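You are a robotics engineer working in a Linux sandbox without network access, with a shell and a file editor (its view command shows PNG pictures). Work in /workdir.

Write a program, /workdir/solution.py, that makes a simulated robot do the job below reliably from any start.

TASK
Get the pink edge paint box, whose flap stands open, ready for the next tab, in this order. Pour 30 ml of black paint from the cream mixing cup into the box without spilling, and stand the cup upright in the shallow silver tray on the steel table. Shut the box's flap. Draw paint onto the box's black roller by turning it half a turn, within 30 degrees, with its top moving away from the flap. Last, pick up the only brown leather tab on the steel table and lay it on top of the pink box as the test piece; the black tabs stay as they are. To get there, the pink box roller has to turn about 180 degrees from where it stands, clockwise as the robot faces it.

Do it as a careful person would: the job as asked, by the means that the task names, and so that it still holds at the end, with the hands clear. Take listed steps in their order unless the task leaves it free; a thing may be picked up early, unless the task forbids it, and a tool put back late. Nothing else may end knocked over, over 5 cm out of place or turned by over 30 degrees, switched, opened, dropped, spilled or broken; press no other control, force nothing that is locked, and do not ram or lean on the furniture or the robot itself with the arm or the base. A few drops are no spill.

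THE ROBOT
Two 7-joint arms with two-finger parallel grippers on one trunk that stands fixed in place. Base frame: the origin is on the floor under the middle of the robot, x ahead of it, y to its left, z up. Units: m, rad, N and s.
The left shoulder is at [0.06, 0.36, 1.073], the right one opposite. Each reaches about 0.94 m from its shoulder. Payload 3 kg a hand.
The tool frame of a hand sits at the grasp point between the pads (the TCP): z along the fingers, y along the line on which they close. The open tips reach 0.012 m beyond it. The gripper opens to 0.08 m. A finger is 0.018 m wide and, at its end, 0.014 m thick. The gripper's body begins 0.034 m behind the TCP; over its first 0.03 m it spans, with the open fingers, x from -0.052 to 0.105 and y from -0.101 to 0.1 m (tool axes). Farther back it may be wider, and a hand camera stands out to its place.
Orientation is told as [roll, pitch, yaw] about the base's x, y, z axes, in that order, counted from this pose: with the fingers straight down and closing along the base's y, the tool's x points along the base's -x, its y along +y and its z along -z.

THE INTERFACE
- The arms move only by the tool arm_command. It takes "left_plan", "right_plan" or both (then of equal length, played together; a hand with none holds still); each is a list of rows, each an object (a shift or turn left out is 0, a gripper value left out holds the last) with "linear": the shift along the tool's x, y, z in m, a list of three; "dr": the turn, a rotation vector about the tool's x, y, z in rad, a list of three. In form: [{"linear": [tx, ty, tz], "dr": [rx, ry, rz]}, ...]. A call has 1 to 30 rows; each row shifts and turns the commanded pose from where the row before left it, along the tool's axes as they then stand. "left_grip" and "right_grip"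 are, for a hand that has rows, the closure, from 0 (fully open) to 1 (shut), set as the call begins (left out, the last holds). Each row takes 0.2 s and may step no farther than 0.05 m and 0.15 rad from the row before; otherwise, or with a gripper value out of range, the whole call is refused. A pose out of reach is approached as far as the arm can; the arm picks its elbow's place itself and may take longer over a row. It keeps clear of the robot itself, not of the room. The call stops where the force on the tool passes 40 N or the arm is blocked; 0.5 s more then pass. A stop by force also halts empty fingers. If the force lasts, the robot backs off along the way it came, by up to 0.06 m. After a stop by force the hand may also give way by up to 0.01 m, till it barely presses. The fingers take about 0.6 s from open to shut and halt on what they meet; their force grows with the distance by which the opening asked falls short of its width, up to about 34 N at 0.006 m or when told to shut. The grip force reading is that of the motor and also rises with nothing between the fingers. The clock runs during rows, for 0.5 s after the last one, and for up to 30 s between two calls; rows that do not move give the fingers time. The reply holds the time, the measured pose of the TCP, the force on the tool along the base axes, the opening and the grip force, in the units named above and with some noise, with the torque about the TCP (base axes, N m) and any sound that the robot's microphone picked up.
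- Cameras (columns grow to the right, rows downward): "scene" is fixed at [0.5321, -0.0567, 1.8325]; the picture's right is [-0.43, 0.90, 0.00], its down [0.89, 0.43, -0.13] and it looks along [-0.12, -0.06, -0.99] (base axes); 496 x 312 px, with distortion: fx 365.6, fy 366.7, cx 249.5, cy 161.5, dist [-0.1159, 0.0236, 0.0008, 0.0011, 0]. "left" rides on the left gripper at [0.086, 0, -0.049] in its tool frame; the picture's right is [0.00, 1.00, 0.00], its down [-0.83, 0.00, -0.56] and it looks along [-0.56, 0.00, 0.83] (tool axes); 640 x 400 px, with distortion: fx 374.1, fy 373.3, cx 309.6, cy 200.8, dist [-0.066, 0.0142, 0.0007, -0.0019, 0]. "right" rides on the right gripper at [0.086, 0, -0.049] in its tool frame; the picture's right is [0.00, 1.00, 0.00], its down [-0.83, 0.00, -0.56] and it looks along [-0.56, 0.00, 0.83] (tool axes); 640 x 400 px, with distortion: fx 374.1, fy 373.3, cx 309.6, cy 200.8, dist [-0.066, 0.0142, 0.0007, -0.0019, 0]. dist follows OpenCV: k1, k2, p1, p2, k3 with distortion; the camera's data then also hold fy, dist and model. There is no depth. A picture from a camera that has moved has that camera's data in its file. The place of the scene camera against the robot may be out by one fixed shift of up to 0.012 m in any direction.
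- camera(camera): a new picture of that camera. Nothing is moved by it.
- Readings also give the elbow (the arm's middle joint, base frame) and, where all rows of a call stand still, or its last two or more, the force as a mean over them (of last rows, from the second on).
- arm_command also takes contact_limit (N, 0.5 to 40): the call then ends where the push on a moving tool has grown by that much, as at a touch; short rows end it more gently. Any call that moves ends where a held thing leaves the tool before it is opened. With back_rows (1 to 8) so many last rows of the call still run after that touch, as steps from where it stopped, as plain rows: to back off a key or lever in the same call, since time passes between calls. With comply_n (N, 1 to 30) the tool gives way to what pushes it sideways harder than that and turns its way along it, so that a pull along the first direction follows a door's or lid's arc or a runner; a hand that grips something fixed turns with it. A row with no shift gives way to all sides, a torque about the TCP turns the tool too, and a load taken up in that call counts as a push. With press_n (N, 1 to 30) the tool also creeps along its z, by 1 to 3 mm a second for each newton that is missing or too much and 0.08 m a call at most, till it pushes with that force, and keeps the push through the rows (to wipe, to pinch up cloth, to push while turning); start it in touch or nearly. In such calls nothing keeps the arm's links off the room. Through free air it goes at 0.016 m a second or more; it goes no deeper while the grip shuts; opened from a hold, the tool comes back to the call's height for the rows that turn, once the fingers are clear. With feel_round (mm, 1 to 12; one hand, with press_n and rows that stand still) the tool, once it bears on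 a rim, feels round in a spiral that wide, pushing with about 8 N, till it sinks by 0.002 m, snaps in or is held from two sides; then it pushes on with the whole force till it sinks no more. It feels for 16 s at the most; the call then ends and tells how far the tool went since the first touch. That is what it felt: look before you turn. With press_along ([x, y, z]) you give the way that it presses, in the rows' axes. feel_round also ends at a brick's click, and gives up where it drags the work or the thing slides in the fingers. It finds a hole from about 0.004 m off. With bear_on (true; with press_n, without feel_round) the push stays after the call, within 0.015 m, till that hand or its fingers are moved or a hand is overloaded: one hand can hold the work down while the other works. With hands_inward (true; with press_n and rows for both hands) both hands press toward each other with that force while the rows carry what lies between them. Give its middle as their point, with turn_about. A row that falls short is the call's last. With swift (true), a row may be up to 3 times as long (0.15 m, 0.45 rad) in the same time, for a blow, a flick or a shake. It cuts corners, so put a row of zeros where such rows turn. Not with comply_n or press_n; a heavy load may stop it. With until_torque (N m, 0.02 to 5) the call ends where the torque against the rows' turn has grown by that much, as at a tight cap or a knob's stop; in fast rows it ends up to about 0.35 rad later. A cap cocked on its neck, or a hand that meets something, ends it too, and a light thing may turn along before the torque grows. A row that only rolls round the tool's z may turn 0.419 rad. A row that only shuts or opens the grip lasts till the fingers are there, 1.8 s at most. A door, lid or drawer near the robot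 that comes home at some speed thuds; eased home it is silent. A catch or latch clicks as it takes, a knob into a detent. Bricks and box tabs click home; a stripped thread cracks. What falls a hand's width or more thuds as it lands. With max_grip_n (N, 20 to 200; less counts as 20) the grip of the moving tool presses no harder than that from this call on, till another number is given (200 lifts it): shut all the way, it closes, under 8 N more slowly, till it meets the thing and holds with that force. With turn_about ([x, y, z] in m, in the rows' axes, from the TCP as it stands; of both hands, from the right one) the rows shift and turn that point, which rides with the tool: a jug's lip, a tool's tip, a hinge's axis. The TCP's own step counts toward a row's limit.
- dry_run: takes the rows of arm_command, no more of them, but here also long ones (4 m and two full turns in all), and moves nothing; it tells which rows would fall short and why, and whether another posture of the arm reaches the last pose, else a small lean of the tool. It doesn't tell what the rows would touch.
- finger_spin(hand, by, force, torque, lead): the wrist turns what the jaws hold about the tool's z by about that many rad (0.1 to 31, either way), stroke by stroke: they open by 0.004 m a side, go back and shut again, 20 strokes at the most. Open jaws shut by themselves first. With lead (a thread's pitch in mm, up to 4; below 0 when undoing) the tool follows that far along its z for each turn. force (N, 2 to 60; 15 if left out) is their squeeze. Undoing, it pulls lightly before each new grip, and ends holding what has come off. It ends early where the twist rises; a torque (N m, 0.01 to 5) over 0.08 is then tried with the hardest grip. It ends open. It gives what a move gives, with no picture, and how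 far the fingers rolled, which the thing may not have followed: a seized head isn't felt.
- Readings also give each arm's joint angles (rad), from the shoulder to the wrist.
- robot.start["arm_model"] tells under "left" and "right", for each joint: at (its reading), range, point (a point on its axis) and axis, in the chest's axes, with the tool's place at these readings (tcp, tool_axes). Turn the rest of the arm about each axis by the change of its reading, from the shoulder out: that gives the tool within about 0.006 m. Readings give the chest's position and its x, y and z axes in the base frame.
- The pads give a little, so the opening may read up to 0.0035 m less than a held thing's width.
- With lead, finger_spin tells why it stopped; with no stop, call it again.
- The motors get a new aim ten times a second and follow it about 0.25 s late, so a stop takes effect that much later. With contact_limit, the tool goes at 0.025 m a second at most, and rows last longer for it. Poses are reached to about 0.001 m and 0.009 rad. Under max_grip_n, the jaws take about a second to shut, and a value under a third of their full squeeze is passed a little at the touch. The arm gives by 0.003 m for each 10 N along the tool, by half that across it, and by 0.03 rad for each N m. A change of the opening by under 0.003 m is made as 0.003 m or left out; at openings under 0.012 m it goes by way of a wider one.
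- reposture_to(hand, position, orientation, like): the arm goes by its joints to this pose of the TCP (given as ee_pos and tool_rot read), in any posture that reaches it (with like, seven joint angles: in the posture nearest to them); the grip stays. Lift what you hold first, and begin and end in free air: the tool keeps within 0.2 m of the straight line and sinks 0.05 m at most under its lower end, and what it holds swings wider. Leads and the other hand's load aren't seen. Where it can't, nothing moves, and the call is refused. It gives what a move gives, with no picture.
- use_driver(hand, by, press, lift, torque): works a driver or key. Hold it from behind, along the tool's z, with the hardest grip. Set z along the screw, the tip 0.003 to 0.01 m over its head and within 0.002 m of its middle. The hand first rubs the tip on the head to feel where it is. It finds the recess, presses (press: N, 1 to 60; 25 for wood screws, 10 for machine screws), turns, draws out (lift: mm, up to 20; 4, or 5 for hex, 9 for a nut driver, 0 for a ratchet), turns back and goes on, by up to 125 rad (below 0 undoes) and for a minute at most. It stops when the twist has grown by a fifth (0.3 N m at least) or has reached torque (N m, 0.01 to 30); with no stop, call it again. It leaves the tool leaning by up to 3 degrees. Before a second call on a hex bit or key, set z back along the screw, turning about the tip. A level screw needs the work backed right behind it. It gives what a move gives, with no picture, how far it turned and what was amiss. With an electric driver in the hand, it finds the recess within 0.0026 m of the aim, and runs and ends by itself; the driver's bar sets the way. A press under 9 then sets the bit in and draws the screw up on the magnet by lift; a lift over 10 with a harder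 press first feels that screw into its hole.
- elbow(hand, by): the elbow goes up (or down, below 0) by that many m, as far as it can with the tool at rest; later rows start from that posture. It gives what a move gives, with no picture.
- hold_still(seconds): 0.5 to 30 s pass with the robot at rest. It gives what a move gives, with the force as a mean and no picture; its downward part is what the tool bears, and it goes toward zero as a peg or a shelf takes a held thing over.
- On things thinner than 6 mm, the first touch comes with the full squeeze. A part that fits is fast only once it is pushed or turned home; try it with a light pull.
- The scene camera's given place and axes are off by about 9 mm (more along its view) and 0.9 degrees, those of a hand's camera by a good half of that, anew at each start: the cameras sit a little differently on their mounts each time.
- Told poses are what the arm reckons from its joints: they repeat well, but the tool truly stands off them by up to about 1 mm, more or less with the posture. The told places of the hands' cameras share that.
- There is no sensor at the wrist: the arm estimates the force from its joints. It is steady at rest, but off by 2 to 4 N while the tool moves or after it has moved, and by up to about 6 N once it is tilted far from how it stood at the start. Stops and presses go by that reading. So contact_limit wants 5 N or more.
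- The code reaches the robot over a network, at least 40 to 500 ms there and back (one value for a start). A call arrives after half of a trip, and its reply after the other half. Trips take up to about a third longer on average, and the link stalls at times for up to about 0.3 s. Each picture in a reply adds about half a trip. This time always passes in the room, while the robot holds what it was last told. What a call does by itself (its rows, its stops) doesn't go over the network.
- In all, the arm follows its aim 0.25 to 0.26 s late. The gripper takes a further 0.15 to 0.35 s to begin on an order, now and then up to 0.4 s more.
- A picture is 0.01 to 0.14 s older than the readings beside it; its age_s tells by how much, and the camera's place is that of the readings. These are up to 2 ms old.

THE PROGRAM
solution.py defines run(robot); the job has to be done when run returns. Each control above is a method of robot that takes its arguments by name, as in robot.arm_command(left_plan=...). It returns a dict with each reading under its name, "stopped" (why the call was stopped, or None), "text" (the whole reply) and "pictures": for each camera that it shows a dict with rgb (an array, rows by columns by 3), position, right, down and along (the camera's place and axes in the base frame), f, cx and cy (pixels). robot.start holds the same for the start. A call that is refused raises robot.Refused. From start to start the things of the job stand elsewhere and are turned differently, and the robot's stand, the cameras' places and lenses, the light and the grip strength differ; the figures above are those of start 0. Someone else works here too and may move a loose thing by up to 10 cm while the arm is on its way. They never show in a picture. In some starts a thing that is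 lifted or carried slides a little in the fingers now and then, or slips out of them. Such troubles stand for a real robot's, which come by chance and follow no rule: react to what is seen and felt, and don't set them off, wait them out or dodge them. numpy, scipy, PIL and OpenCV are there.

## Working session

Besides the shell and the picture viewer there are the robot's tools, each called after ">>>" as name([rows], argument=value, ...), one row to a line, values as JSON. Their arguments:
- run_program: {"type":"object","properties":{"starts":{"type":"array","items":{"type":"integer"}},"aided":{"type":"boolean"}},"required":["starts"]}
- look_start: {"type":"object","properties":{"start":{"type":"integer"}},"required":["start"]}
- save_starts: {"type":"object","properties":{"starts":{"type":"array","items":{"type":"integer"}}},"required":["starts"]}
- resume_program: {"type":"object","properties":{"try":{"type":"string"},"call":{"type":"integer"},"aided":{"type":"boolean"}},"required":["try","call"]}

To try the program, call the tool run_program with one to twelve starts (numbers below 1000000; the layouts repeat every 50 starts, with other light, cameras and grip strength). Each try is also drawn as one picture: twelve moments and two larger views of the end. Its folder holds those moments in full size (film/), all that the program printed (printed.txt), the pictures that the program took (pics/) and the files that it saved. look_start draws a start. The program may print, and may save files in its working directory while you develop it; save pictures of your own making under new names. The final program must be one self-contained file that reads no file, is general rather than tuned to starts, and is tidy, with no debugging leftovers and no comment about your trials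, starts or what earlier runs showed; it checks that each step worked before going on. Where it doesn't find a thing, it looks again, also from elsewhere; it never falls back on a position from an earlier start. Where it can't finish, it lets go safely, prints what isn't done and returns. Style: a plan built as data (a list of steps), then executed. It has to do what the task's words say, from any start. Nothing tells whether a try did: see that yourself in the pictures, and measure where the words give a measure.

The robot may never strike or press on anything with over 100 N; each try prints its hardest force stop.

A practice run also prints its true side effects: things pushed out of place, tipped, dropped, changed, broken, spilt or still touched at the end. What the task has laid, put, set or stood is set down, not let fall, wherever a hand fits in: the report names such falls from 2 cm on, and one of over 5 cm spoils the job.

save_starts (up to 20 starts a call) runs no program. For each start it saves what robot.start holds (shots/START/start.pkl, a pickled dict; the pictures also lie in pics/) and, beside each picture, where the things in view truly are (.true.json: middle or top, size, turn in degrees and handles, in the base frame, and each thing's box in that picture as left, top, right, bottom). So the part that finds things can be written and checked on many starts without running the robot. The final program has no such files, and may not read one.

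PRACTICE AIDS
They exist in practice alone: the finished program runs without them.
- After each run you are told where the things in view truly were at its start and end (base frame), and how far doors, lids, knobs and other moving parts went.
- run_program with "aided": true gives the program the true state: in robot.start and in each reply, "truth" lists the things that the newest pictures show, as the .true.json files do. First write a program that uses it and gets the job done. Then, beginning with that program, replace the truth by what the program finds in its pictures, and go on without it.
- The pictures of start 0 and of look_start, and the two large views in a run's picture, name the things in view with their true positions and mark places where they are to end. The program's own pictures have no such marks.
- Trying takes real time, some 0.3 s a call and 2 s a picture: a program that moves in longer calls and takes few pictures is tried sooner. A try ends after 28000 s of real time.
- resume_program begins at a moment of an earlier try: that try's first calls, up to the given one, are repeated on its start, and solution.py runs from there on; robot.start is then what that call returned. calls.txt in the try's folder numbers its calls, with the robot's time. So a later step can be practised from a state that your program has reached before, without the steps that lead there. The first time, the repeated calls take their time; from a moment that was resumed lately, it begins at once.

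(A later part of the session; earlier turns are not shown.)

View /workdir/tmp/m.png

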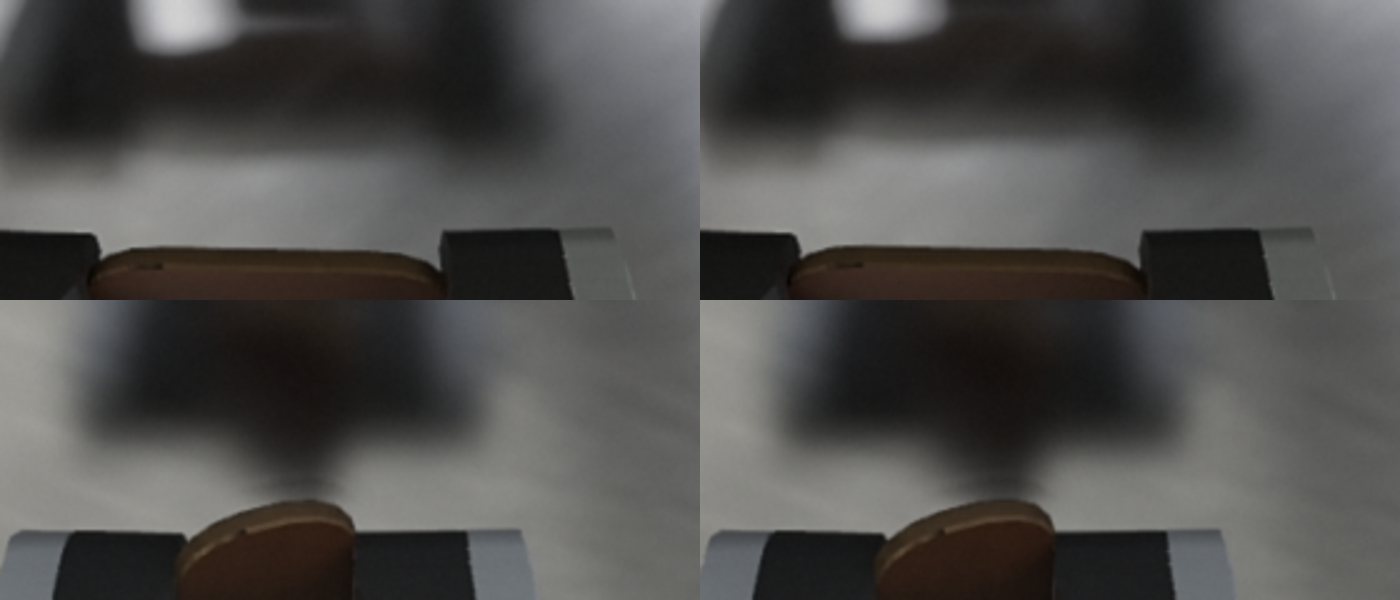

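```bash
cd /workdir && wc -l src/* && cat src/10_head.py src/50_arm.py
```

```text
   70 src/10_head.py
  117 src/20_cam.py
  141 src/30_box.py
  120 src/35_cup.py
   50 src/40_things.py
  129 src/50_arm.py
  494 src/60_job.py
   51 src/90_run.py
 1172 total
"""Ready the edge paint box: pour, stand the cup in the tray, shut the flap, turn the roller, lay the tab."""
import itertools
import math
from dataclasses import dataclass, replace

import cv2
import numpy as np
from scipy.ndimage import gaussian_filter, gaussian_filter1d, map_coordinates
from scipy.optimize import brentq, least_squares
from scipy.spatial.transform import Rotation

UP = np.array([0.0, 0.0, 1.0])

# The robot. Lengths are in m and named angles in degrees.
FINGERS_DOWN = np.diag([-1.0, 1.0, -1.0])
SHOULDER = {"left": np.array([0.06, 0.36, 1.073]), "right": np.array([0.06, -0.36, 1.073])}
CAMERA_AT = np.array([0.086, 0.0, -0.049])
CAMERA_ALONG = np.array([-0.5623, 0.0, 0.827])
HAND_LENGTH, WRIST_OFFSET = 0.21, 0.088
EASY_STRETCH = (0.24, 0.68)
TIP = 0.012
FULL_OPENING = 0.08
TOUCH = 5.0
MOUNT_DOUBT = np.array([0.004, 0.004, 0.008, 0.01, 0.01, 0.01])

# The sizes of the things. On the box, u runs along the hinge and v from the roller to the fill opening.
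TABLE = 0.75
BOX_TOP = 0.808
HINGE = np.array([0.0, 0.011, 0.001])
FLAP_OPEN = 115.0
ROLLER_V = -0.030
ROLLER_RADIUS = 0.0187
CUP_HEIGHT = 0.09
CUP_RADIUS = 0.036
CUP_WALL = 0.0015
CUP_FLOOR = 0.002
CUP_TAPER = 0.008 / CUP_HEIGHT
TRAY_SIZE = (0.18, 0.13)
TRAY_RIM = TABLE + 0.016
TAB_SIZE = (0.031, 0.016)

# The job.
DOSE = 30.0
ROLLER_TURN = 180.0


class Trouble(Exception):
    """A step did not work."""


def turn(vector):
    return Rotation.from_rotvec(vector).as_matrix()


def heading(degrees):
    return np.array([math.cos(math.radians(degrees)), math.sin(math.radians(degrees)), 0.0])


def bearing(vector):
    return math.degrees(math.atan2(vector[1], vector[0]))


def wrap(degrees, period=360.0):
    return (degrees + period / 2) % period - period / 2


def hand_axes(azimuth, lean):
    """Tool axes with the hand's camera toward `azimuth` and the fingers leaning that way by `lean`."""
    return turn(UP * math.radians(azimuth - 180)) @ FINGERS_DOWN @ turn([0, math.radians(lean), 0])


# ---------------------------------------------------------------- arms

class Arm:
    """One arm. A pose is (TCP position, azimuth, lean), as in hand_axes; the azimuth does not wrap."""

    def __init__(self, robot, side):
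        self.robot, self.side = robot, side
        self.reading = robot.start
        self.mount = np.zeros(6)
        self.aim, self.aim_axes = self.measured()
        self.azimuth, self.lean = 180.0, 0.0
        self.take_angles()

    def read(self, name):
        return self.reading[f"{self.side}_{name}"]

    def measured(self):
        return np.array(self.read("ee_pos")), Rotation.from_euler("xyz", self.read("tool_rot")).as_matrix() @ FINGERS_DOWN

    def take_angles(self):
        ahead = np.cross(UP, self.aim_axes[:, 1])
        self.azimuth += wrap(bearing(ahead) - self.azimuth)
        self.lean = math.degrees(math.atan2(self.aim_axes[:, 2] @ ahead, -self.aim_axes[2, 2]))

    @property
    def pose(self):
        return self.aim.copy(), self.azimuth, self.lean

    def rows(self, poses, speed, spin):
        """Rows from the commanded pose through `poses`, at most `speed` m/s and `spin` degrees/s."""
        rows, place, axes, before = [], self.aim, self.aim_axes, self.pose
        for pose in poses:
            swing = math.hypot(pose[1] - before[1], pose[2] - before[2])
            count = max(1, math.ceil(5 * max(np.linalg.norm(pose[0] - before[0]) / speed, swing / spin)))
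            for share in np.arange(1, count + 1) / count:
                to, azimuth, lean = (a + share * (b - a) for a, b in zip(before, pose))
                to_axes = hand_axes(azimuth, lean)
                rows.append({"linear": (axes.T @ (to - place)).tolist(),
                             "dr": Rotation.from_matrix(axes.T @ to_axes).as_rotvec().tolist()})
                place, axes = to, to_axes
            before = pose
        return rows

    def go(self, *poses, speed=0.2, spin=35.0, opening=None, **options):
        """Move through the poses; returns why the move was stopped, or None."""
        rows = self.rows(poses, speed, spin)
        if opening is not None:
            options[f"{self.side}_grip"] = 1 - opening / FULL_OPENING
        calls = math.ceil(len(rows) / 30)
        for part in np.array_split(np.arange(len(rows)), calls):
            self.reading = self.robot.arm_command(**{f"{self.side}_plan": [rows[i] for i in part]}, **options)
            if self.reading["stopped"]:
                break
        goal, self.azimuth, self.lean = poses[-1]
        goal_axes = hand_axes(self.azimuth, self.lean)
        place, axes = self.measured()
        twist = Rotation.from_matrix(goal_axes.T @ axes).as_rotvec()
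        self.arrived = not self.reading["stopped"] and np.linalg.norm(place - goal) < 0.006 and np.linalg.norm(twist) < 0.03
        #DBG
        LOG(f"{self.side[0]} t={self.reading['time']} {goal.round(4)} az {self.azimuth:.0f} ln {self.lean:.1f} err {(1000*(place-goal)).round(1)} {np.degrees(np.linalg.norm(twist)):.1f} F {self.read('contact_force')} op {self.read('opening')} q {np.round(self.read('joint angles'),2)} {'' if self.arrived else 'MISS ' + str(self.reading['stopped'])[:90]}")
        #END
        trust = 0.4 if self.arrived else 1.0
        self.aim, self.aim_axes = goal + trust * (place - goal), goal_axes @ turn(trust * twist)
        if not self.arrived:
            self.take_angles()
        return self.reading["stopped"]

    def reach(self, *poses, **options):
        """Move through the poses, and insist on arriving."""
        stopped = self.go(*poses, **options)
        if not self.arrived and not stopped:
            stopped = self.go(poses[-1], **options)
        if not self.arrived:
            raise Trouble(f"the {self.side} hand did not get there ({stopped or 'out of reach'})")

    def raised(self, by):
        return self.aim + by * UP, self.azimuth, self.lean

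    def rise_to(self, z, **options):
        if self.aim[2] < z:
            self.go(self.raised(z - self.aim[2]), **options)

    def wait(self, seconds, **options):
        self.go(*[self.pose] * round(5 * seconds), **options)

    def lower_to_touch(self, z, speed=0.015):
        """Go down, to z at the most. Returns the height at which something was met, or None."""
        met = self.go(self.raised(z - self.aim[2]), speed=speed, contact_limit=TOUCH)
        return self.measured()[0][2] if met else None

    def viewpoint(self, target, distance, azimuth, lean, aside=0.0):
        """The pose from which the hand's camera looks from that far at `target`, or `aside` of it."""
        return target - hand_axes(azimuth, lean) @ (CAMERA_ALONG * distance + CAMERA_AT - [0, aside, 0]), azimuth, lean

    def stretch(self, pose):
        """The way from the shoulder to the wrist at a pose."""
        along = hand_axes(*pose[1:])[:, 2]
        way = pose[0] - HAND_LENGTH * along - SHOULDER[self.side]
        sideways = way - along * (way @ along)
        return way - WRIST_OFFSET * sideways / np.linalg.norm(sideways)

    def roam(self, pose):
        """Take the empty hand through free air to a pose, or as near as the arm gets with ease."""
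        way = self.stretch(pose)
        length = np.linalg.norm(way)
        pose = (pose[0] + way * [1, 1, 0] * (np.clip(length, *EASY_STRETCH) - length) * length / (way[:2] @ way[:2]), *pose[1:])
        if not self.go(pose) and not self.arrived:
            self.unwind(pose)

    def unwind(self, pose):
        """Go by the joints, in an easy posture, to over a pose, and down to it."""
        place, azimuth, lean = np.array([*pose[0][:2], max(pose[0][2], 1.05)]), *pose[1:]
        turned = Rotation.from_matrix(hand_axes(azimuth, lean) @ FINGERS_DOWN).as_euler("xyz")
        swing = bearing(place - SHOULDER[self.side])
        like = [math.radians(abs(swing)), 0.0, 0.0, 2.0, 0.0, 1.2, 0.0]
        #DBG
        LOG("  UNWIND")
        #END
        self.reading = self.robot.reposture_to(hand=self.side, position=place.tolist(), orientation=turned.tolist(), like=like)
        self.aim, self.aim_axes = self.measured()
        self.azimuth = azimuth
        self.take_angles()
        self.go(pose)

    def look(self):
        return View(self.robot.camera(camera=self.side)["pictures"][self.side], self.mount)
```

```bash
cd /workdir && cat src/60_job.py
```

```text
# ---------------------------------------------------------------- finding things

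PARK = {"left": np.array([0.45, 0.33, 1.12]), "right": np.array([0.45, -0.45, 1.12])}
WORKPLACE = np.array([0.62, 0.0, TABLE])
SWEEP = [np.array([x, y, TABLE]) for x, y in ((0.45, -0.18), (0.65, -0.18), (0.85, -0.18), (0.65, 0.1), (0.45, 0.1))]
# Views of the box, as (distance, azimuth, lean, aside), that together also tell how the camera sits on the hand.
BOX_VIEWS = {"left": [(0.30, 180, 20, 0.08), (0.20, 165, 10, 0.0), (0.25, 90, 10, 0.06), (0.24, 15, 15, -0.04)],
             "right": [(0.30, 180, 30, 0.08), (0.20, 200, 20, 0.0), (0.25, 270, 15, 0.06), (0.26, 350, -10, 0.04)]}
CUP_AZIMUTH, CUP_LEAN = 350.0, 35.0


class Job:
    """The arms, and what is known so far."""

    def __init__(self, robot):
        self.robot = robot
        self.left, self.right = Arm(robot, "left"), Arm(robot, "right")
        self.box = self.tray = self.cup_in_hand = self.cup_stood = self.full = None
        self.rolled, self.lag = 0.0, 1.5
        self.overview = View(robot.start["pictures"]["scene"])

    def scene(self):
        return View(self.robot.camera(camera="scene")["pictures"]["scene"])


def park(arm):
    arm.rise_to(0.95)
    arm.roam((PARK[arm.side], arm.azimuth, 0.0))


def watch_box(job):
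    """Put the left hand where it sees the box and is out of the right arm's way."""
    job.left.roam(job.left.viewpoint(job.box.top, 0.55, 75, -15))


def survey_box(job, arm):
    """Find the box and measure it from several sides, together with the mount of this arm's camera."""
    first, *others = BOX_VIEWS[arm.side]
    rough = job.box.top if job.box else pink_place(job.scene())
    flap = job.box.flap if job.box else FLAP_OPEN
    for place in ([] if rough is None else [rough]) + [p + (BOX_TOP - TABLE) * UP for p in SWEEP]:
        arm.roam(arm.viewpoint(place, *first))
        views = [arm.look()]
        seen = pink_place(views[0])
        if seen is not None and np.linalg.norm(seen - place) > 0.04:
            arm.roam(arm.viewpoint(seen, *first))
            views = [arm.look()]
        box = spot_box(views[0], flap)
        if box:
            break
    else:
        raise Trouble("the pink box is not to be seen")
    for other in others:
        arm.roam(arm.viewpoint(box.top, *other))
        views.append(arm.look())
    job.box, mount, fitting = fit_box(views, box, arm.mount, calibrate=True)
    #DBG
    LOG(f"  box {job.box.top.round(4)} {job.box.yaw:.1f} mount {(1000 * mount).round(1)} fit {fitting:.2f} {TRUE(job, 'edge paint box', job.box.top)}")
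    #END
    if fitting < 0.7:
        raise Trouble("the views of the box do not agree")
    arm.mount = mount


def box_shift(job, arm, least=0.0):
    """Look at the box again from where the hand is. Returns how far it has shifted; less than `least` is not noted."""
    view = arm.look()
    box, _, fitting = fit_box([view], job.box, arm.mount)
    if fitting < 0.6:
        spotted = spot_box(view, job.box.flap)
        if spotted:
            box, _, fitting = fit_box([view], spotted, arm.mount)
    #DBG
    LOG(f"  box again {box.top.round(4)} {box.yaw:.1f} fit {fitting:.2f} {TRUE(job, 'edge paint box', box.top)}")
    #END
    if fitting < 0.6:
        raise Trouble("the box is not where it was")
    shift = max(np.linalg.norm(box.at(0, v) - job.box.at(0, v)) for v in (-0.04, 0.04))
    if shift >= least:
        job.box = box
    return shift


def box_azimuth(job, arm):
    """The azimuth at which the fingers close across the hinge."""
    middle = 130.0 if arm.side == "left" else 290.0
    return middle + wrap(job.box.yaw - middle, 180)


def hover_over_box(job, arm, v, **options):
    """Bring the fingers over that spot of the box, following the box if it has been moved."""
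    for height in (0.08, 0.2, 0.08, 0.2, 0.08):
        arm.reach((job.box.at(0, v, height), box_azimuth(job, arm), 0.0), **options)
        try:
            if box_shift(job, arm) < 0.01 and height < 0.1:
                return
        except Trouble:
            continue
    raise Trouble("the box is not to be found again")


def survey_left(job):
    park(job.right)
    survey_box(job, job.left)
    park(job.left)


def survey_right(job):
    survey_box(job, job.right)


# ---------------------------------------------------------------- the cup and the paint

def look_for_cup(job, arm, first):
    def places():
        yield from first
        park(arm)
        yield from rough_cups(job.scene(), WORKPLACE, 0.45, 0.003)
        yield from SWEEP

    for place in places():
        rim = np.array([place[0], place[1], TABLE + CUP_HEIGHT])
        if not 0.3 < np.linalg.norm(rim[:2] - SHOULDER["right"][:2]) < 0.95 or rim[1] > 0.1:
            continue
        arm.rise_to(0.95)
        arm.roam(arm.viewpoint(rim, 0.28, CUP_AZIMUTH, 15))
        cup = standing_cup(arm.look(), rim, 0.15)
        if cup:
            return cup
    raise Trouble("the cup is not to be seen")


def cup_grasp(cup, above=0.0):
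    """The pose with the pads on both sides of the cup, just under its rim."""
    return cup.rim + (above - 0.013) * UP - 0.002 * hand_axes(CUP_AZIMUTH, CUP_LEAN)[:, 2], CUP_AZIMUTH, CUP_LEAN


def held_cup(job, pose=None):
    """The cup in the right hand, with that hand as it stands or at this pose."""
    place, axes = job.right.measured() if pose is None else (pose[0], hand_axes(*pose[1:]))
    return replace(job.cup_in_hand, rim=place + axes @ job.cup_in_hand.rim, axis=axes @ job.cup_in_hand.axis)


def note_held(job, cup):
    place, axes = job.right.measured()
    job.cup_in_hand = replace(cup, rim=axes.T @ (cup.rim - place), axis=axes.T @ cup.axis)


def check_hold(job):
    if job.right.read("opening") < 0.05:
        job.cup_in_hand = None
        raise Trouble("the cup has slipped out of the hand")


def measure_paint(job):
    """Look into the held cup, which is upright: note how it sits in the hand, and return the ml in it."""
    check_hold(job)
    for reaches in ((14, 9, 6, 4, 4), (30, 20, 12, 7, 4, 4), (45, 30, 18, 10, 6, 4, 4)):
        cup = fit_cup(job.right.look(), held_cup(job), (0.005, 0.003, 0.05, 0.02), reaches)
        if cup:
            note_held(job, cup)
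            #DBG
            LOG(f"  held {(1000 * job.cup_in_hand.rim).round(1)} lean {upright_lean(job):.2f} side {np.degrees(job.cup_in_hand.axis[1]):.2f} depth {1000 * cup.depth:.2f} ml {millilitres(cup.depth):.2f} {TRUE(job, 'mixing cup', cup.rim - cup.axis * .045)}")
            #END
            return millilitres(cup.depth)
        job.right.wait(1.0)
    raise Trouble("the paint in the cup cannot be measured")


def upright_lean(job):
    return math.degrees(math.atan2(job.cup_in_hand.axis[0], -job.cup_in_hand.axis[2]))


def carrying(job, rim, azimuth, tilt=0.0):
    """The pose that has the middle of the held cup's rim there, with the cup tilted forward by `tilt`."""
    lean = upright_lean(job) - tilt
    return rim - hand_axes(azimuth, lean) @ job.cup_in_hand.rim, azimuth, lean


def pouring(job, lip, tilt):
    """The pose that has the held cup's lip there, tilted along the box's hinge."""
    azimuth = 360 + wrap(job.box.yaw, 180)
    forward = heading(azimuth) * math.cos(math.radians(tilt)) - UP * math.sin(math.radians(tilt))
    return carrying(job, lip - CUP_RADIUS * forward, azimuth, tilt)


def pick_up_cup(job):
    arm = job.right
    if job.cup_in_hand:
        return
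    places = [job.cup_stood.rim] if job.cup_stood else rough_cups(job.overview, WORKPLACE, 0.45, 0.003)
    cup = look_for_cup(job, arm, places)
    for _ in range(5):
        job.cup_stood = cup
        arm.reach(cup_grasp(cup, 0.06), opening=FULL_OPENING, max_grip_n=200)
        seen = standing_cup(arm.look(), cup.rim, 0.04)
        #DBG
        LOG(f"  cup {cup.rim.round(4)} {TRUE(job, 'mixing cup', cup.rim)} hover {seen and TRUE(job, 'mixing cup', seen.rim)}")
        #END
        if seen and np.linalg.norm(seen.rim - cup.rim) < 0.01:
            break
        cup = seen or look_for_cup(job, arm, [cup.rim])
    else:
        raise Trouble("the cup does not stay in its place")
    job.cup_stood = cup = seen
    arm.reach(cup_grasp(cup, 0.035))
    blocked = arm.go(cup_grasp(cup), contact_limit=TOUCH + 2)
    between = not blocked and fit_cup(arm.look(), cup, (0.005, 0.003, 0.01, 0.001), (14, 9, 6, 4))
    if between and np.linalg.norm((between.rim - cup.rim)[:2]) < 0.004:
        arm.wait(1.6, opening=0.0)
    if not 0.055 < arm.read("opening") < 0.075:
        arm.wait(1.0, opening=FULL_OPENING)
        arm.go(cup_grasp(cup, 0.08), speed=0.1)
        raise Trouble("the cup was not between the fingers")
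    note_held(job, replace(between, squash=0.05))
    arm.reach(arm.raised(0.02), arm.raised(0.11), speed=0.08)
    measure_paint(job)


def tip_cup(job, tilt, onset):
    """Tilt the cup that far over the fill opening until it stops running, and bring it back upright."""
    def lip(ahead=0.0, above=0.0):
        return job.box.at(-0.012, 0.037, 0.047) + ahead * heading(wrap(job.box.yaw, 180)) + above * UP

    arm, start = job.right, job.right.pose
    dry = min(onset - 12, 50.0)
    for _ in range(4):
        arm.reach(pouring(job, lip(0.12, 0.11), min(dry, 35.0)), pouring(job, lip(0.05, 0.08), dry), speed=0.1, spin=18)
        if box_shift(job, job.left, 0.006) < 0.006:
            break
    else:
        raise Trouble("the box does not stay in its place")
    arm.reach(pouring(job, lip(0.0, 0.03), dry), pouring(job, lip(0.0, 0.008), dry + 3), speed=0.06, spin=10)
    down = [pouring(job, lip(), t) for t in np.linspace(onset - 4, tilt, 6)]
    try:
        arm.reach(down[0], speed=0.03, spin=8)
        arm.reach(*down[1:], spin=3)
        arm.wait(POUR_SECONDS)
        #DBG
        LOG(f"  tilt {tilt:.2f} onset {onset:.2f} {TRUE(job, 'mixing cup', held_cup(job).rim - held_cup(job).axis * .045)}")
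        #END
    finally:
        arm.go(*down[::-1], pouring(job, lip(0.0, 0.008), dry + 3), *[pouring(job, lip(0.0, 0.008), dry + 3)] * 5, spin=12)
    arm.reach(pouring(job, lip(0.0, 0.03), dry), pouring(job, lip(0.05, 0.08), dry),
              pouring(job, lip(0.12, 0.11), min(dry, 35.0)), start, speed=0.1, spin=18)


POUR_SECONDS = 5.0


def pour(job):
    pick_up_cup(job)
    watch_box(job)
    arm = job.right
    rim = job.box.top + [0.0, 0.0, 0.14] + max(0.16, 0.52 - job.box.top[0]) * heading(0)
    arm.reach(carrying(job, rim, CUP_AZIMUTH), speed=0.1, spin=10)
    arm.wait(1.0)
    left = measure_paint(job)
    if job.full is None:
        job.full = left
    for _ in range(5):
        missing = DOSE - (job.full - left)
        if missing < 1.5:
            break
        wanted = left - (missing - 6 if missing > 15 else missing)
        tilt = tilt_to_keep(wanted) + job.lag
        tip_cup(job, tilt, tilt_to_keep(left))
        arm.wait(3.0)
        before, left = left, measure_paint(job)
        job.lag = np.clip(tilt - tilt_to_keep(left), -3, 6) if before - left > 1.5 else job.lag + 1.0
        #DBG
        LOG(f"  poured {job.full - left:.2f} of {job.full:.1f}, wanted {job.full - wanted:.2f}, lag {job.lag:.2f}")
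        #END
    print(f"Poured {job.full - left:.1f} ml.")
    if abs(job.full - left - DOSE) > 4:
        raise Trouble(f"{job.full - left:.0f} ml went into the box")


def hidden_by_cup(job, view):
    """Mask of what the held cup and the fingers cover in the right hand's picture."""
    mask = np.zeros(view.rgb.shape[:2], np.uint8)
    rim = held_cup(job).outlines(view)[0]
    cv2.fillConvexPoly(mask, cv2.convexHull((rim + 12 * outward(rim)).astype(np.int32)), 1)
    return mask


def look_for_tray(job, first):
    def places():
        yield from (tray.middle for tray in first)
        yield from (tray.middle for tray in rough_trays(job.scene(), WORKPLACE, 0.45, 0.003))
        yield from SWEEP[1:3]

    arm = job.right
    for place in places():
        if not 0.55 < np.linalg.norm(place[:2] - SHOULDER["right"][:2]) < 1.0:
            continue
        arm.go(carrying(job, np.array([place[0], place[1], TABLE + 0.3]) - 0.14 * heading(CUP_AZIMUTH), CUP_AZIMUTH),
               speed=0.12, spin=10)
        view = arm.look()
        trays = rough_trays(view, place, 0.12, 0.002, hidden=hidden_by_cup(job, view))
        if trays:
            return trays[0]
    raise Trouble("the tray is not to be seen")


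def in_tray(tray, place):
    """A place in the tray's own axes."""
    return (turn(UP * math.radians(tray.yaw)).T @ (place - tray.middle))[:2]


def set_cup_down(job, foot, azimuth):
    """Lower the held cup until it stands at `foot`, and let go of it."""
    arm = job.right
    arm.reach(carrying(job, foot + (CUP_HEIGHT + 0.022) * UP, azimuth), speed=0.08, spin=10)
    for _ in range(2):
        met = arm.lower_to_touch(arm.aim[2] - (held_cup(job).foot[2] - foot[2]) - 0.008, speed=0.01)
        #DBG
        LOG(f"  foot {held_cup(job).foot.round(4)} met {met} {TRUE(job, 'mixing cup', held_cup(job).rim - held_cup(job).axis * .045)}")
        #END
        if met and held_cup(job).foot[2] < foot[2] + 0.006:
            break
    else:
        arm.go(arm.raised(0.05), speed=0.08)
        raise Trouble("the cup did not come to stand at the right height")
    job.cup_stood, job.cup_in_hand = held_cup(job), None
    arm.wait(1.2, opening=FULL_OPENING)
    arm.go(arm.raised(0.035), speed=0.05)
    arm.go(arm.raised(0.04), speed=0.1)


def stand_cup_in_tray(job):
    pick_up_cup(job)
    arm = job.right
    for _ in range(4):
        job.tray = look_for_tray(job, [job.tray] if job.tray else rough_trays(job.overview, WORKPLACE, 0.45, 0.003))
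        #DBG
        LOG(f"  tray {TRUE(job, 'drying tray', job.tray.middle)}")
        #END
        nearer = np.clip(0.1 * in_tray(job.tray, SHOULDER["right"]), [-0.025, -0.012], [0.025, 0.012])
        foot = job.tray.middle + turn(UP * math.radians(job.tray.yaw)) @ [*nearer, TABLE + 0.001 - TRAY_RIM]
        arm.reach(carrying(job, foot + (CUP_HEIGHT + 0.06) * UP, 360.0), speed=0.12, spin=10)
        measure_paint(job)
        view = arm.look()
        shape = outline(np.array(TRAY_SIZE) - 0.003, 0.012, job.tray.yaw)
        score = match_outlines(view, job.tray.middle, 0.006, 0.001, [shape], hidden_by_cup(job, view))[0][0]
        #DBG
        LOG(f"  tray still {score:.2f}")
        #END
        if score > 0.2:
            break
    else:
        raise Trouble("the tray does not stay in its place")
    set_cup_down(job, foot, 360.0)
    arm.roam(arm.viewpoint(job.tray.middle, 0.3, CUP_AZIMUTH, 25))
    view = arm.look()
    cup, trays = standing_cup(view, job.cup_stood.rim, 0.03), rough_trays(view, job.tray.middle, 0.05, 0.002, 0.5)
    if not cup or not trays or (np.abs(in_tray(trays[0], cup.foot)) > np.array(TRAY_SIZE) / 2 - 0.03).any():
        raise Trouble("the cup is not seen standing in the tray")
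    park(arm)


# ---------------------------------------------------------------- the flap and the roller

# The closed fingers' way, as (v, z) of their tips, from behind the open flap to just over the shut one.
FLAP_WAY = [(-0.04, 0.035), (0.015, 0.035), (0.025, 0.03), (0.035, 0.02), (0.043, 0.01)]
ROLLER_STROKES = 4


def fingertips(job, arm, v, z):
    return job.box.at(0, v, z + TIP), box_azimuth(job, arm), 0.0


def flap_covers_opening(job, view):
    spots = job.box.place([(u, v, 0.0) for u in np.linspace(-0.03, 0.03, 9) for v in np.linspace(0.02, 0.052, 7)])
    columns, rows = np.clip(view.project(spots).round().astype(int), 0, np.array(view.rgb.shape[1::-1]) - 1).T
    return pink_patch(view)[rows, columns].mean() > 0.85


def shut_flap(job):
    arm = job.left
    hover_over_box(job, arm, FLAP_WAY[0][0], opening=0.0, max_grip_n=20)
    arm.reach(*[fingertips(job, arm, v, z) for v, z in FLAP_WAY], speed=0.04)
    for _ in range(2):
        met = arm.lower_to_touch(BOX_TOP + TIP - 0.005, speed=0.01)
        shut = met and met < BOX_TOP + TIP + 0.003
        if shut:
            break
    arm.go(arm.raised(0.03), fingertips(job, arm, 0.02, 0.1), speed=0.1)
    #DBG
    LOG(f"  flap met {met} {TRUE(job, 'pink paint box flap')}")
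    #END
    if not shut or not flap_covers_opening(job, arm.look()):
        raise Trouble("the flap is not shut")
    job.box = replace(job.box, flap=0.0)


def turn_roller(job):
    """Stroke the roller's top away from the flap with the closed fingers."""
    arm, top = job.left, 0.005
    hover_over_box(job, arm, ROLLER_V, opening=0.0)
    stroke = math.radians(ROLLER_TURN) * ROLLER_RADIUS / ROLLER_STROKES
    for _ in range(ROLLER_STROKES + 3):
        length = min(stroke, math.radians(ROLLER_TURN - job.rolled) * ROLLER_RADIUS)
        if length < 0.003:
            break
        arm.reach(fingertips(job, arm, ROLLER_V + length / 2, top + 0.008), speed=0.08)
        met = arm.lower_to_touch(BOX_TOP + TIP + top - 0.004, speed=0.01)
        if met and met < BOX_TOP + TIP + top + 0.003:
            start = arm.measured()[0]
            arm.go((arm.aim + job.box.at(0, -length, -0.0005) - job.box.top, arm.azimuth, 0.0), speed=0.015)
            job.rolled += math.degrees((start - arm.measured()[0]) @ heading(job.box.yaw + 90) / ROLLER_RADIUS)
        arm.go(arm.raised(0.009), speed=0.03)
        #DBG
        LOG(f"  roller met {met} rolled {job.rolled:.1f} {TRUE(job, 'pink box roller')}")
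        #END
    arm.go(fingertips(job, arm, 0.0, 0.1), speed=0.1)
    if box_shift(job, arm) > 0.02 or abs(job.rolled - ROLLER_TURN) > 15:
        raise Trouble("the roller has not followed the fingers")
    print(f"Turned the roller by {job.rolled:.0f} degrees.")


# ---------------------------------------------------------------- the tab

TAB_V = 0.035


def look_for_tab(job, first):
    arm = job.left
    sweep = [job.box.top + [ahead, aside, 0] for ahead, aside in ((0.08, 0.36), (0.08, 0.12), (0.3, 0.36), (0.3, 0.12))]
    for place in first + sweep:
        middle = np.array([max(place[0], 0.36), place[1], TABLE + 0.002])
        arm.rise_to(0.9)
        arm.roam(arm.viewpoint(middle, 0.4, 170, 30))
        tabs = brown_tabs(arm.look(), middle, 0.35, 0.001)
        if tabs:
            return tabs[0]
    raise Trouble("the brown tab is not to be seen")


def tab_grasp(arm, tab, above):
    middle = bearing(tab.middle - SHOULDER[arm.side]) + (135 if arm.side == "left" else 225)
    return tab.middle + (above + TIP) * UP, middle + wrap(tab.yaw - middle, 180), 0.0


def pick_up_tab(job):
    arm = job.left
    tab = look_for_tab(job, [])
    #DBG
    for a in (job.left, job.right):
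        LOG("  DRY", job.robot.dry_run(**{f"{a.side}_plan": a.rows([tab_grasp(a, tab, 0.06), tab_grasp(a, tab, 0)], 9, 900)})["text"][:400]) if np.linalg.norm((tab.middle - SHOULDER["left"])[:2]) < 0.29 else None
    #END
    for _ in range(5):
        arm.reach(tab_grasp(arm, tab, 0.06), opening=0.027, max_grip_n=20)
        seen = brown_tabs(arm.look(), tab.middle, 0.12)
        if seen and np.linalg.norm(seen[0].middle - tab.middle) < 0.01:
            break
        tab = seen[0] if seen else look_for_tab(job, [tab.middle])
    else:
        raise Trouble("the tab does not stay in its place")
    tab = seen[0]
    #DBG
    LOG(f"  tab {tab.middle.round(4)} {TRUE(job, 'leather tab', tab.middle)}")
    #END
    arm.reach(tab_grasp(arm, tab, 0.01), speed=0.08)
    met = arm.lower_to_touch(TABLE + TIP - 0.004, speed=0.01)
    arm.go(arm.raised(0.0002))
    arm.wait(1.6, opening=0.0)
    arm.go(arm.raised(0.01), arm.raised(0.04), speed=0.05)
    #DBG
    LOG(f"  tab met {met} opening {arm.read('opening')}")
    #END
    if not 0.009 < arm.read("opening") < 0.02:
        raise Trouble("the tab is not in the fingers")
    return arm


def lay_tab(job):
    arm = pick_up_tab(job)
    arm.reach(fingertips(job, arm, 0.16, 0.0), speed=0.15)
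    hover_over_box(job, arm, TAB_V, speed=0.15)
    arm.reach(fingertips(job, arm, TAB_V, 0.012), speed=0.08)
    met = arm.lower_to_touch(BOX_TOP + TIP - 0.005, speed=0.01)
    arm.go(arm.raised(0.001))
    arm.wait(1.0, opening=0.026)
    arm.go(arm.raised(0.015), fingertips(job, arm, TAB_V, 0.1), speed=0.06)
    tabs = brown_tabs(arm.look(), job.box.at(0, TAB_V, 0.002), 0.05)
    #DBG
    LOG(f"  laid met {met} {tabs and TRUE(job, 'leather tab', tabs[0].middle)}")
    #END
    if not tabs:
        raise Trouble("the tab is not seen on the box")
    park(arm)
```

```bash
cd /workdir && cat src/90_run.py dev/build.py dev/lg.sh dev/x_pinch.py src/40_things.py
```

```text
# ---------------------------------------------------------------- the plan

PLAN = [
    ("find the box with the left hand's camera", survey_left, 3),
    ("find the box with the right hand's camera", survey_right, 3),
    ("pick up the cup", pick_up_cup, 4),
    ("pour 30 ml into the box", pour, 2),
    ("stand the cup in the tray", stand_cup_in_tray, 3),
    ("shut the flap", shut_flap, 3),
    ("turn the roller half a turn", turn_roller, 2),
    ("lay the brown tab on the box", lay_tab, 5),
]


def run(robot):
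    job = Job(robot)
    #DBG
    job.last_truth = None
    #END
    for number, (title, step, tries) in enumerate(PLAN):
        for _ in range(tries):
            try:
                #DBG
                LOG("STEP", title)
                #END
                step(job)
                break
            except (Trouble, robot.Refused) as trouble:
                print(f"Trying to {title}: {trouble}.")
        else:
            print("Not done: " + "; ".join(title for title, _, _ in PLAN[number:]) + ".")
            return
    print("Done.")
#DBG


def TRUE(job, name, place=None):
    readings = sorted([job.left.reading, job.right.reading], key=lambda r: r["time"])
    things = [t for t in readings[-1].get("truth") or [] if t["name"] == name]
    if not things:
        return ""
    if place is None:
        return f"TRUE {things[0].get('now')}"
    t = min(things, key=lambda t: np.linalg.norm(np.array(t["centre"]) - place))
    return f"TRUE err {(1000 * (place - t['centre'])).round(1)} yaw {t.get('yaw')} tilt {t.get('tilt')}"


def LOG(*words):
    with open("log.txt", "a") as f:
        print(*words, file=f)
#END
import sys,re,glob
# usage: build.py [final | extra-run-file]
arg=sys.argv[1] if len(sys.argv)>1 else ''
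s=''.join(open(f).read() for f in sorted(glob.glob('/workdir/src/*.py')))
if arg=='final':
    s=re.sub(r'[ ]*#DBG\n.*?#END\n','',s,flags=re.S)
else:
    s=s.replace('UP = np.array([0.0, 0.0, 1.0])','np.set_printoptions(suppress=True, linewidth=200)\nUP = np.array([0.0, 0.0, 1.0])',1)
    if arg and arg!='lib': s+='\n\n'+open(arg).read()
if arg=='lib': s+='\nLOG = print\n'
s=re.sub(r'\n{4,}','\n\n\n',s).rstrip()+'\n'
open('/workdir/dev/lib.py' if arg=='lib' else '/workdir/solution.py','w').write(s)
compile(s,'solution.py','exec')
#!/bin/bash
# lg.sh RUNPREFIX [pattern]: the log without the plain arm lines
for d in /workdir/runs/$1*; do echo "== $d"; grep -E "${2:-^STEP|^  [a-bd-z]|^  cup \[|^  cup fit.*0\.[0-6]|MISS}" $d/log.txt | cut -c1-${W:-170}; done
def run(robot):
    job = Job(robot); arm = job.left
    survey_left(job)
    tab = look_for_tab(job, [])
    for n, (dz, op, grip, cross) in enumerate([(-.0004, .0156, 200, 0), (-.0004, .0152, 200, 0), (-.0004, 0, 20, 1), (-.0004, .0302, 200, 1), (-.0004, .0148, 200, 0)]):
        arm.reach(tab_grasp(arm, tab, 0.06), opening=0.027 + .016 * cross, max_grip_n=grip)
        seen = brown_tabs(arm.look(), tab.middle, 0.12)
        tab = seen[0] if seen else look_for_tab(job, [tab.middle])
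        g = replace(tab, yaw=tab.yaw + 90 * cross)
        arm.reach(tab_grasp(arm, g, 0.06), tab_grasp(arm, g, 0.005), speed=0.08)
        met = arm.lower_to_touch(TABLE + TIP - 0.004, speed=0.005)
        arm.go(arm.raised(dz))
        f0 = arm.read('contact_force'); z0 = arm.read('ee_pos')[2]
        arm.wait(1.6, opening=op)
        out = f"V{n} dz {dz} op {op} grip {grip} cross {cross} met {met} z {z0} F {f0} -> op {arm.read('opening')} gf {arm.read('gripper_force')} |"
        arm.go(arm.raised(0.008), speed=0.02)
        cv2.imwrite(f'v{n}a.png', arm.look().rgb[..., ::-1].astype(np.uint8))
        p = arm.pose
        for k in range(10):
            s = arm.go((p[0] + [0.0, -0.05, 0], p[1] + 12, 0.0), p, (p[0] + [0.04, 0, 0], p[1] - 12, 0.0), p, speed=0.15)
            out += f" {arm.read('opening')}"
            if s or arm.read('opening') < .009: out += ' LOST'; break
        out += TRUE(job, 'leather tab', arm.measured()[0] - TIP * UP)
        cv2.imwrite(f'v{n}b.png', arm.look().rgb[..., ::-1].astype(np.uint8))
        print(out)
        arm.go(p); arm.go(arm.raised(-0.007 * ('LOST' not in out)), speed=.02); arm.wait(1.0, opening=0.027 + .016 * cross); arm.go(arm.raised(.02))
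# ---------------------------------------------------------------- the tray and the tab

@dataclass
class Flat:
    """Something flat: its middle and the heading of its long side."""
    middle: np.ndarray
    yaw: float


TRAY_YAWS = np.arange(0.0, 180.0, 3.0)
TRAY_SHAPES = [outline(np.array(TRAY_SIZE) - 0.003, 0.012, yaw) for yaw in TRAY_YAWS]


def rough_trays(view, middle, half, cell, least=0.6, hidden=None):
    rim = np.array([middle[0], middle[1], TRAY_RIM])
    matches = match_outlines(view, rim, half, cell, TRAY_SHAPES, hidden, count=3)
    #DBG
    LOG(f"  tray {[(round(s, 2), p[:2].round(3).tolist(), float(TRAY_YAWS[k])) for s, p, k in matches]}")
    #END
    return [Flat(place, TRAY_YAWS[k]) for score, place, k in matches if score > least]


def brownness(rgb):
    red, green, blue = np.moveaxis(rgb, -1, 0)
    return np.minimum(1.5 * (red - green), np.minimum(red - blue, 5 * (green - blue) + 20)) / (red + 30)


def brown_tabs(view, middle, half, cell=0.0007):
    """The brown patches of a tab's size that lie at the height of `middle`, the brownest first."""
    colours, seen, places = view.level_map(middle, half, cell)
    cast = np.median(view.rgb[::4, ::4].reshape(-1, 3) / (view.rgb[::4, ::4].reshape(-1, 3).mean(1, keepdims=True) + 1), axis=0)
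    brown = gaussian_filter(brownness(colours / np.clip(cast, 0.85, 1.15)), 1.0) * seen
    tabs = []
    for level in (0.1, 0.15, 0.2, 0.28, 0.36, 0.44):
        _, labels, stats, _ = cv2.connectedComponentsWithStats((brown > level).astype(np.uint8))
        for k in np.flatnonzero(np.abs(stats[:, 4] * cell ** 2 / (0.9 * np.prod(TAB_SIZE)) - 1) < 0.45):
            patch = labels == k
            points = places[patch]
            spreads, axes = np.linalg.eigh(np.cov(points[:, :2].T))
            misfit = np.abs(3.7 * np.sqrt(spreads[::-1]) / TAB_SIZE - 1).max()
            near, round_it = (cv2.dilate(patch.astype(np.uint8), np.ones((2 * round(r / cell) + 1,) * 2)) for r in (0.002, 0.006))
            contrast = np.median(brown[patch]) - np.median(brown[round_it > near])
            if misfit < 0.25 and contrast > 0.16 and seen[near > 0].all():
                tabs.append((contrast - misfit, Flat(points.mean(0), bearing(axes[:, 1]))))
    #DBG
    LOG(f"  tabs {[(round(float(s), 2), t.middle[:2].round(4).tolist(), round(t.yaw)) for s, t in sorted(tabs, key=lambda t: -t[0])[:4]]}")
    #END
    return [tab for _, tab in sorted(tabs, key=lambda scored: -scored[0])]
```

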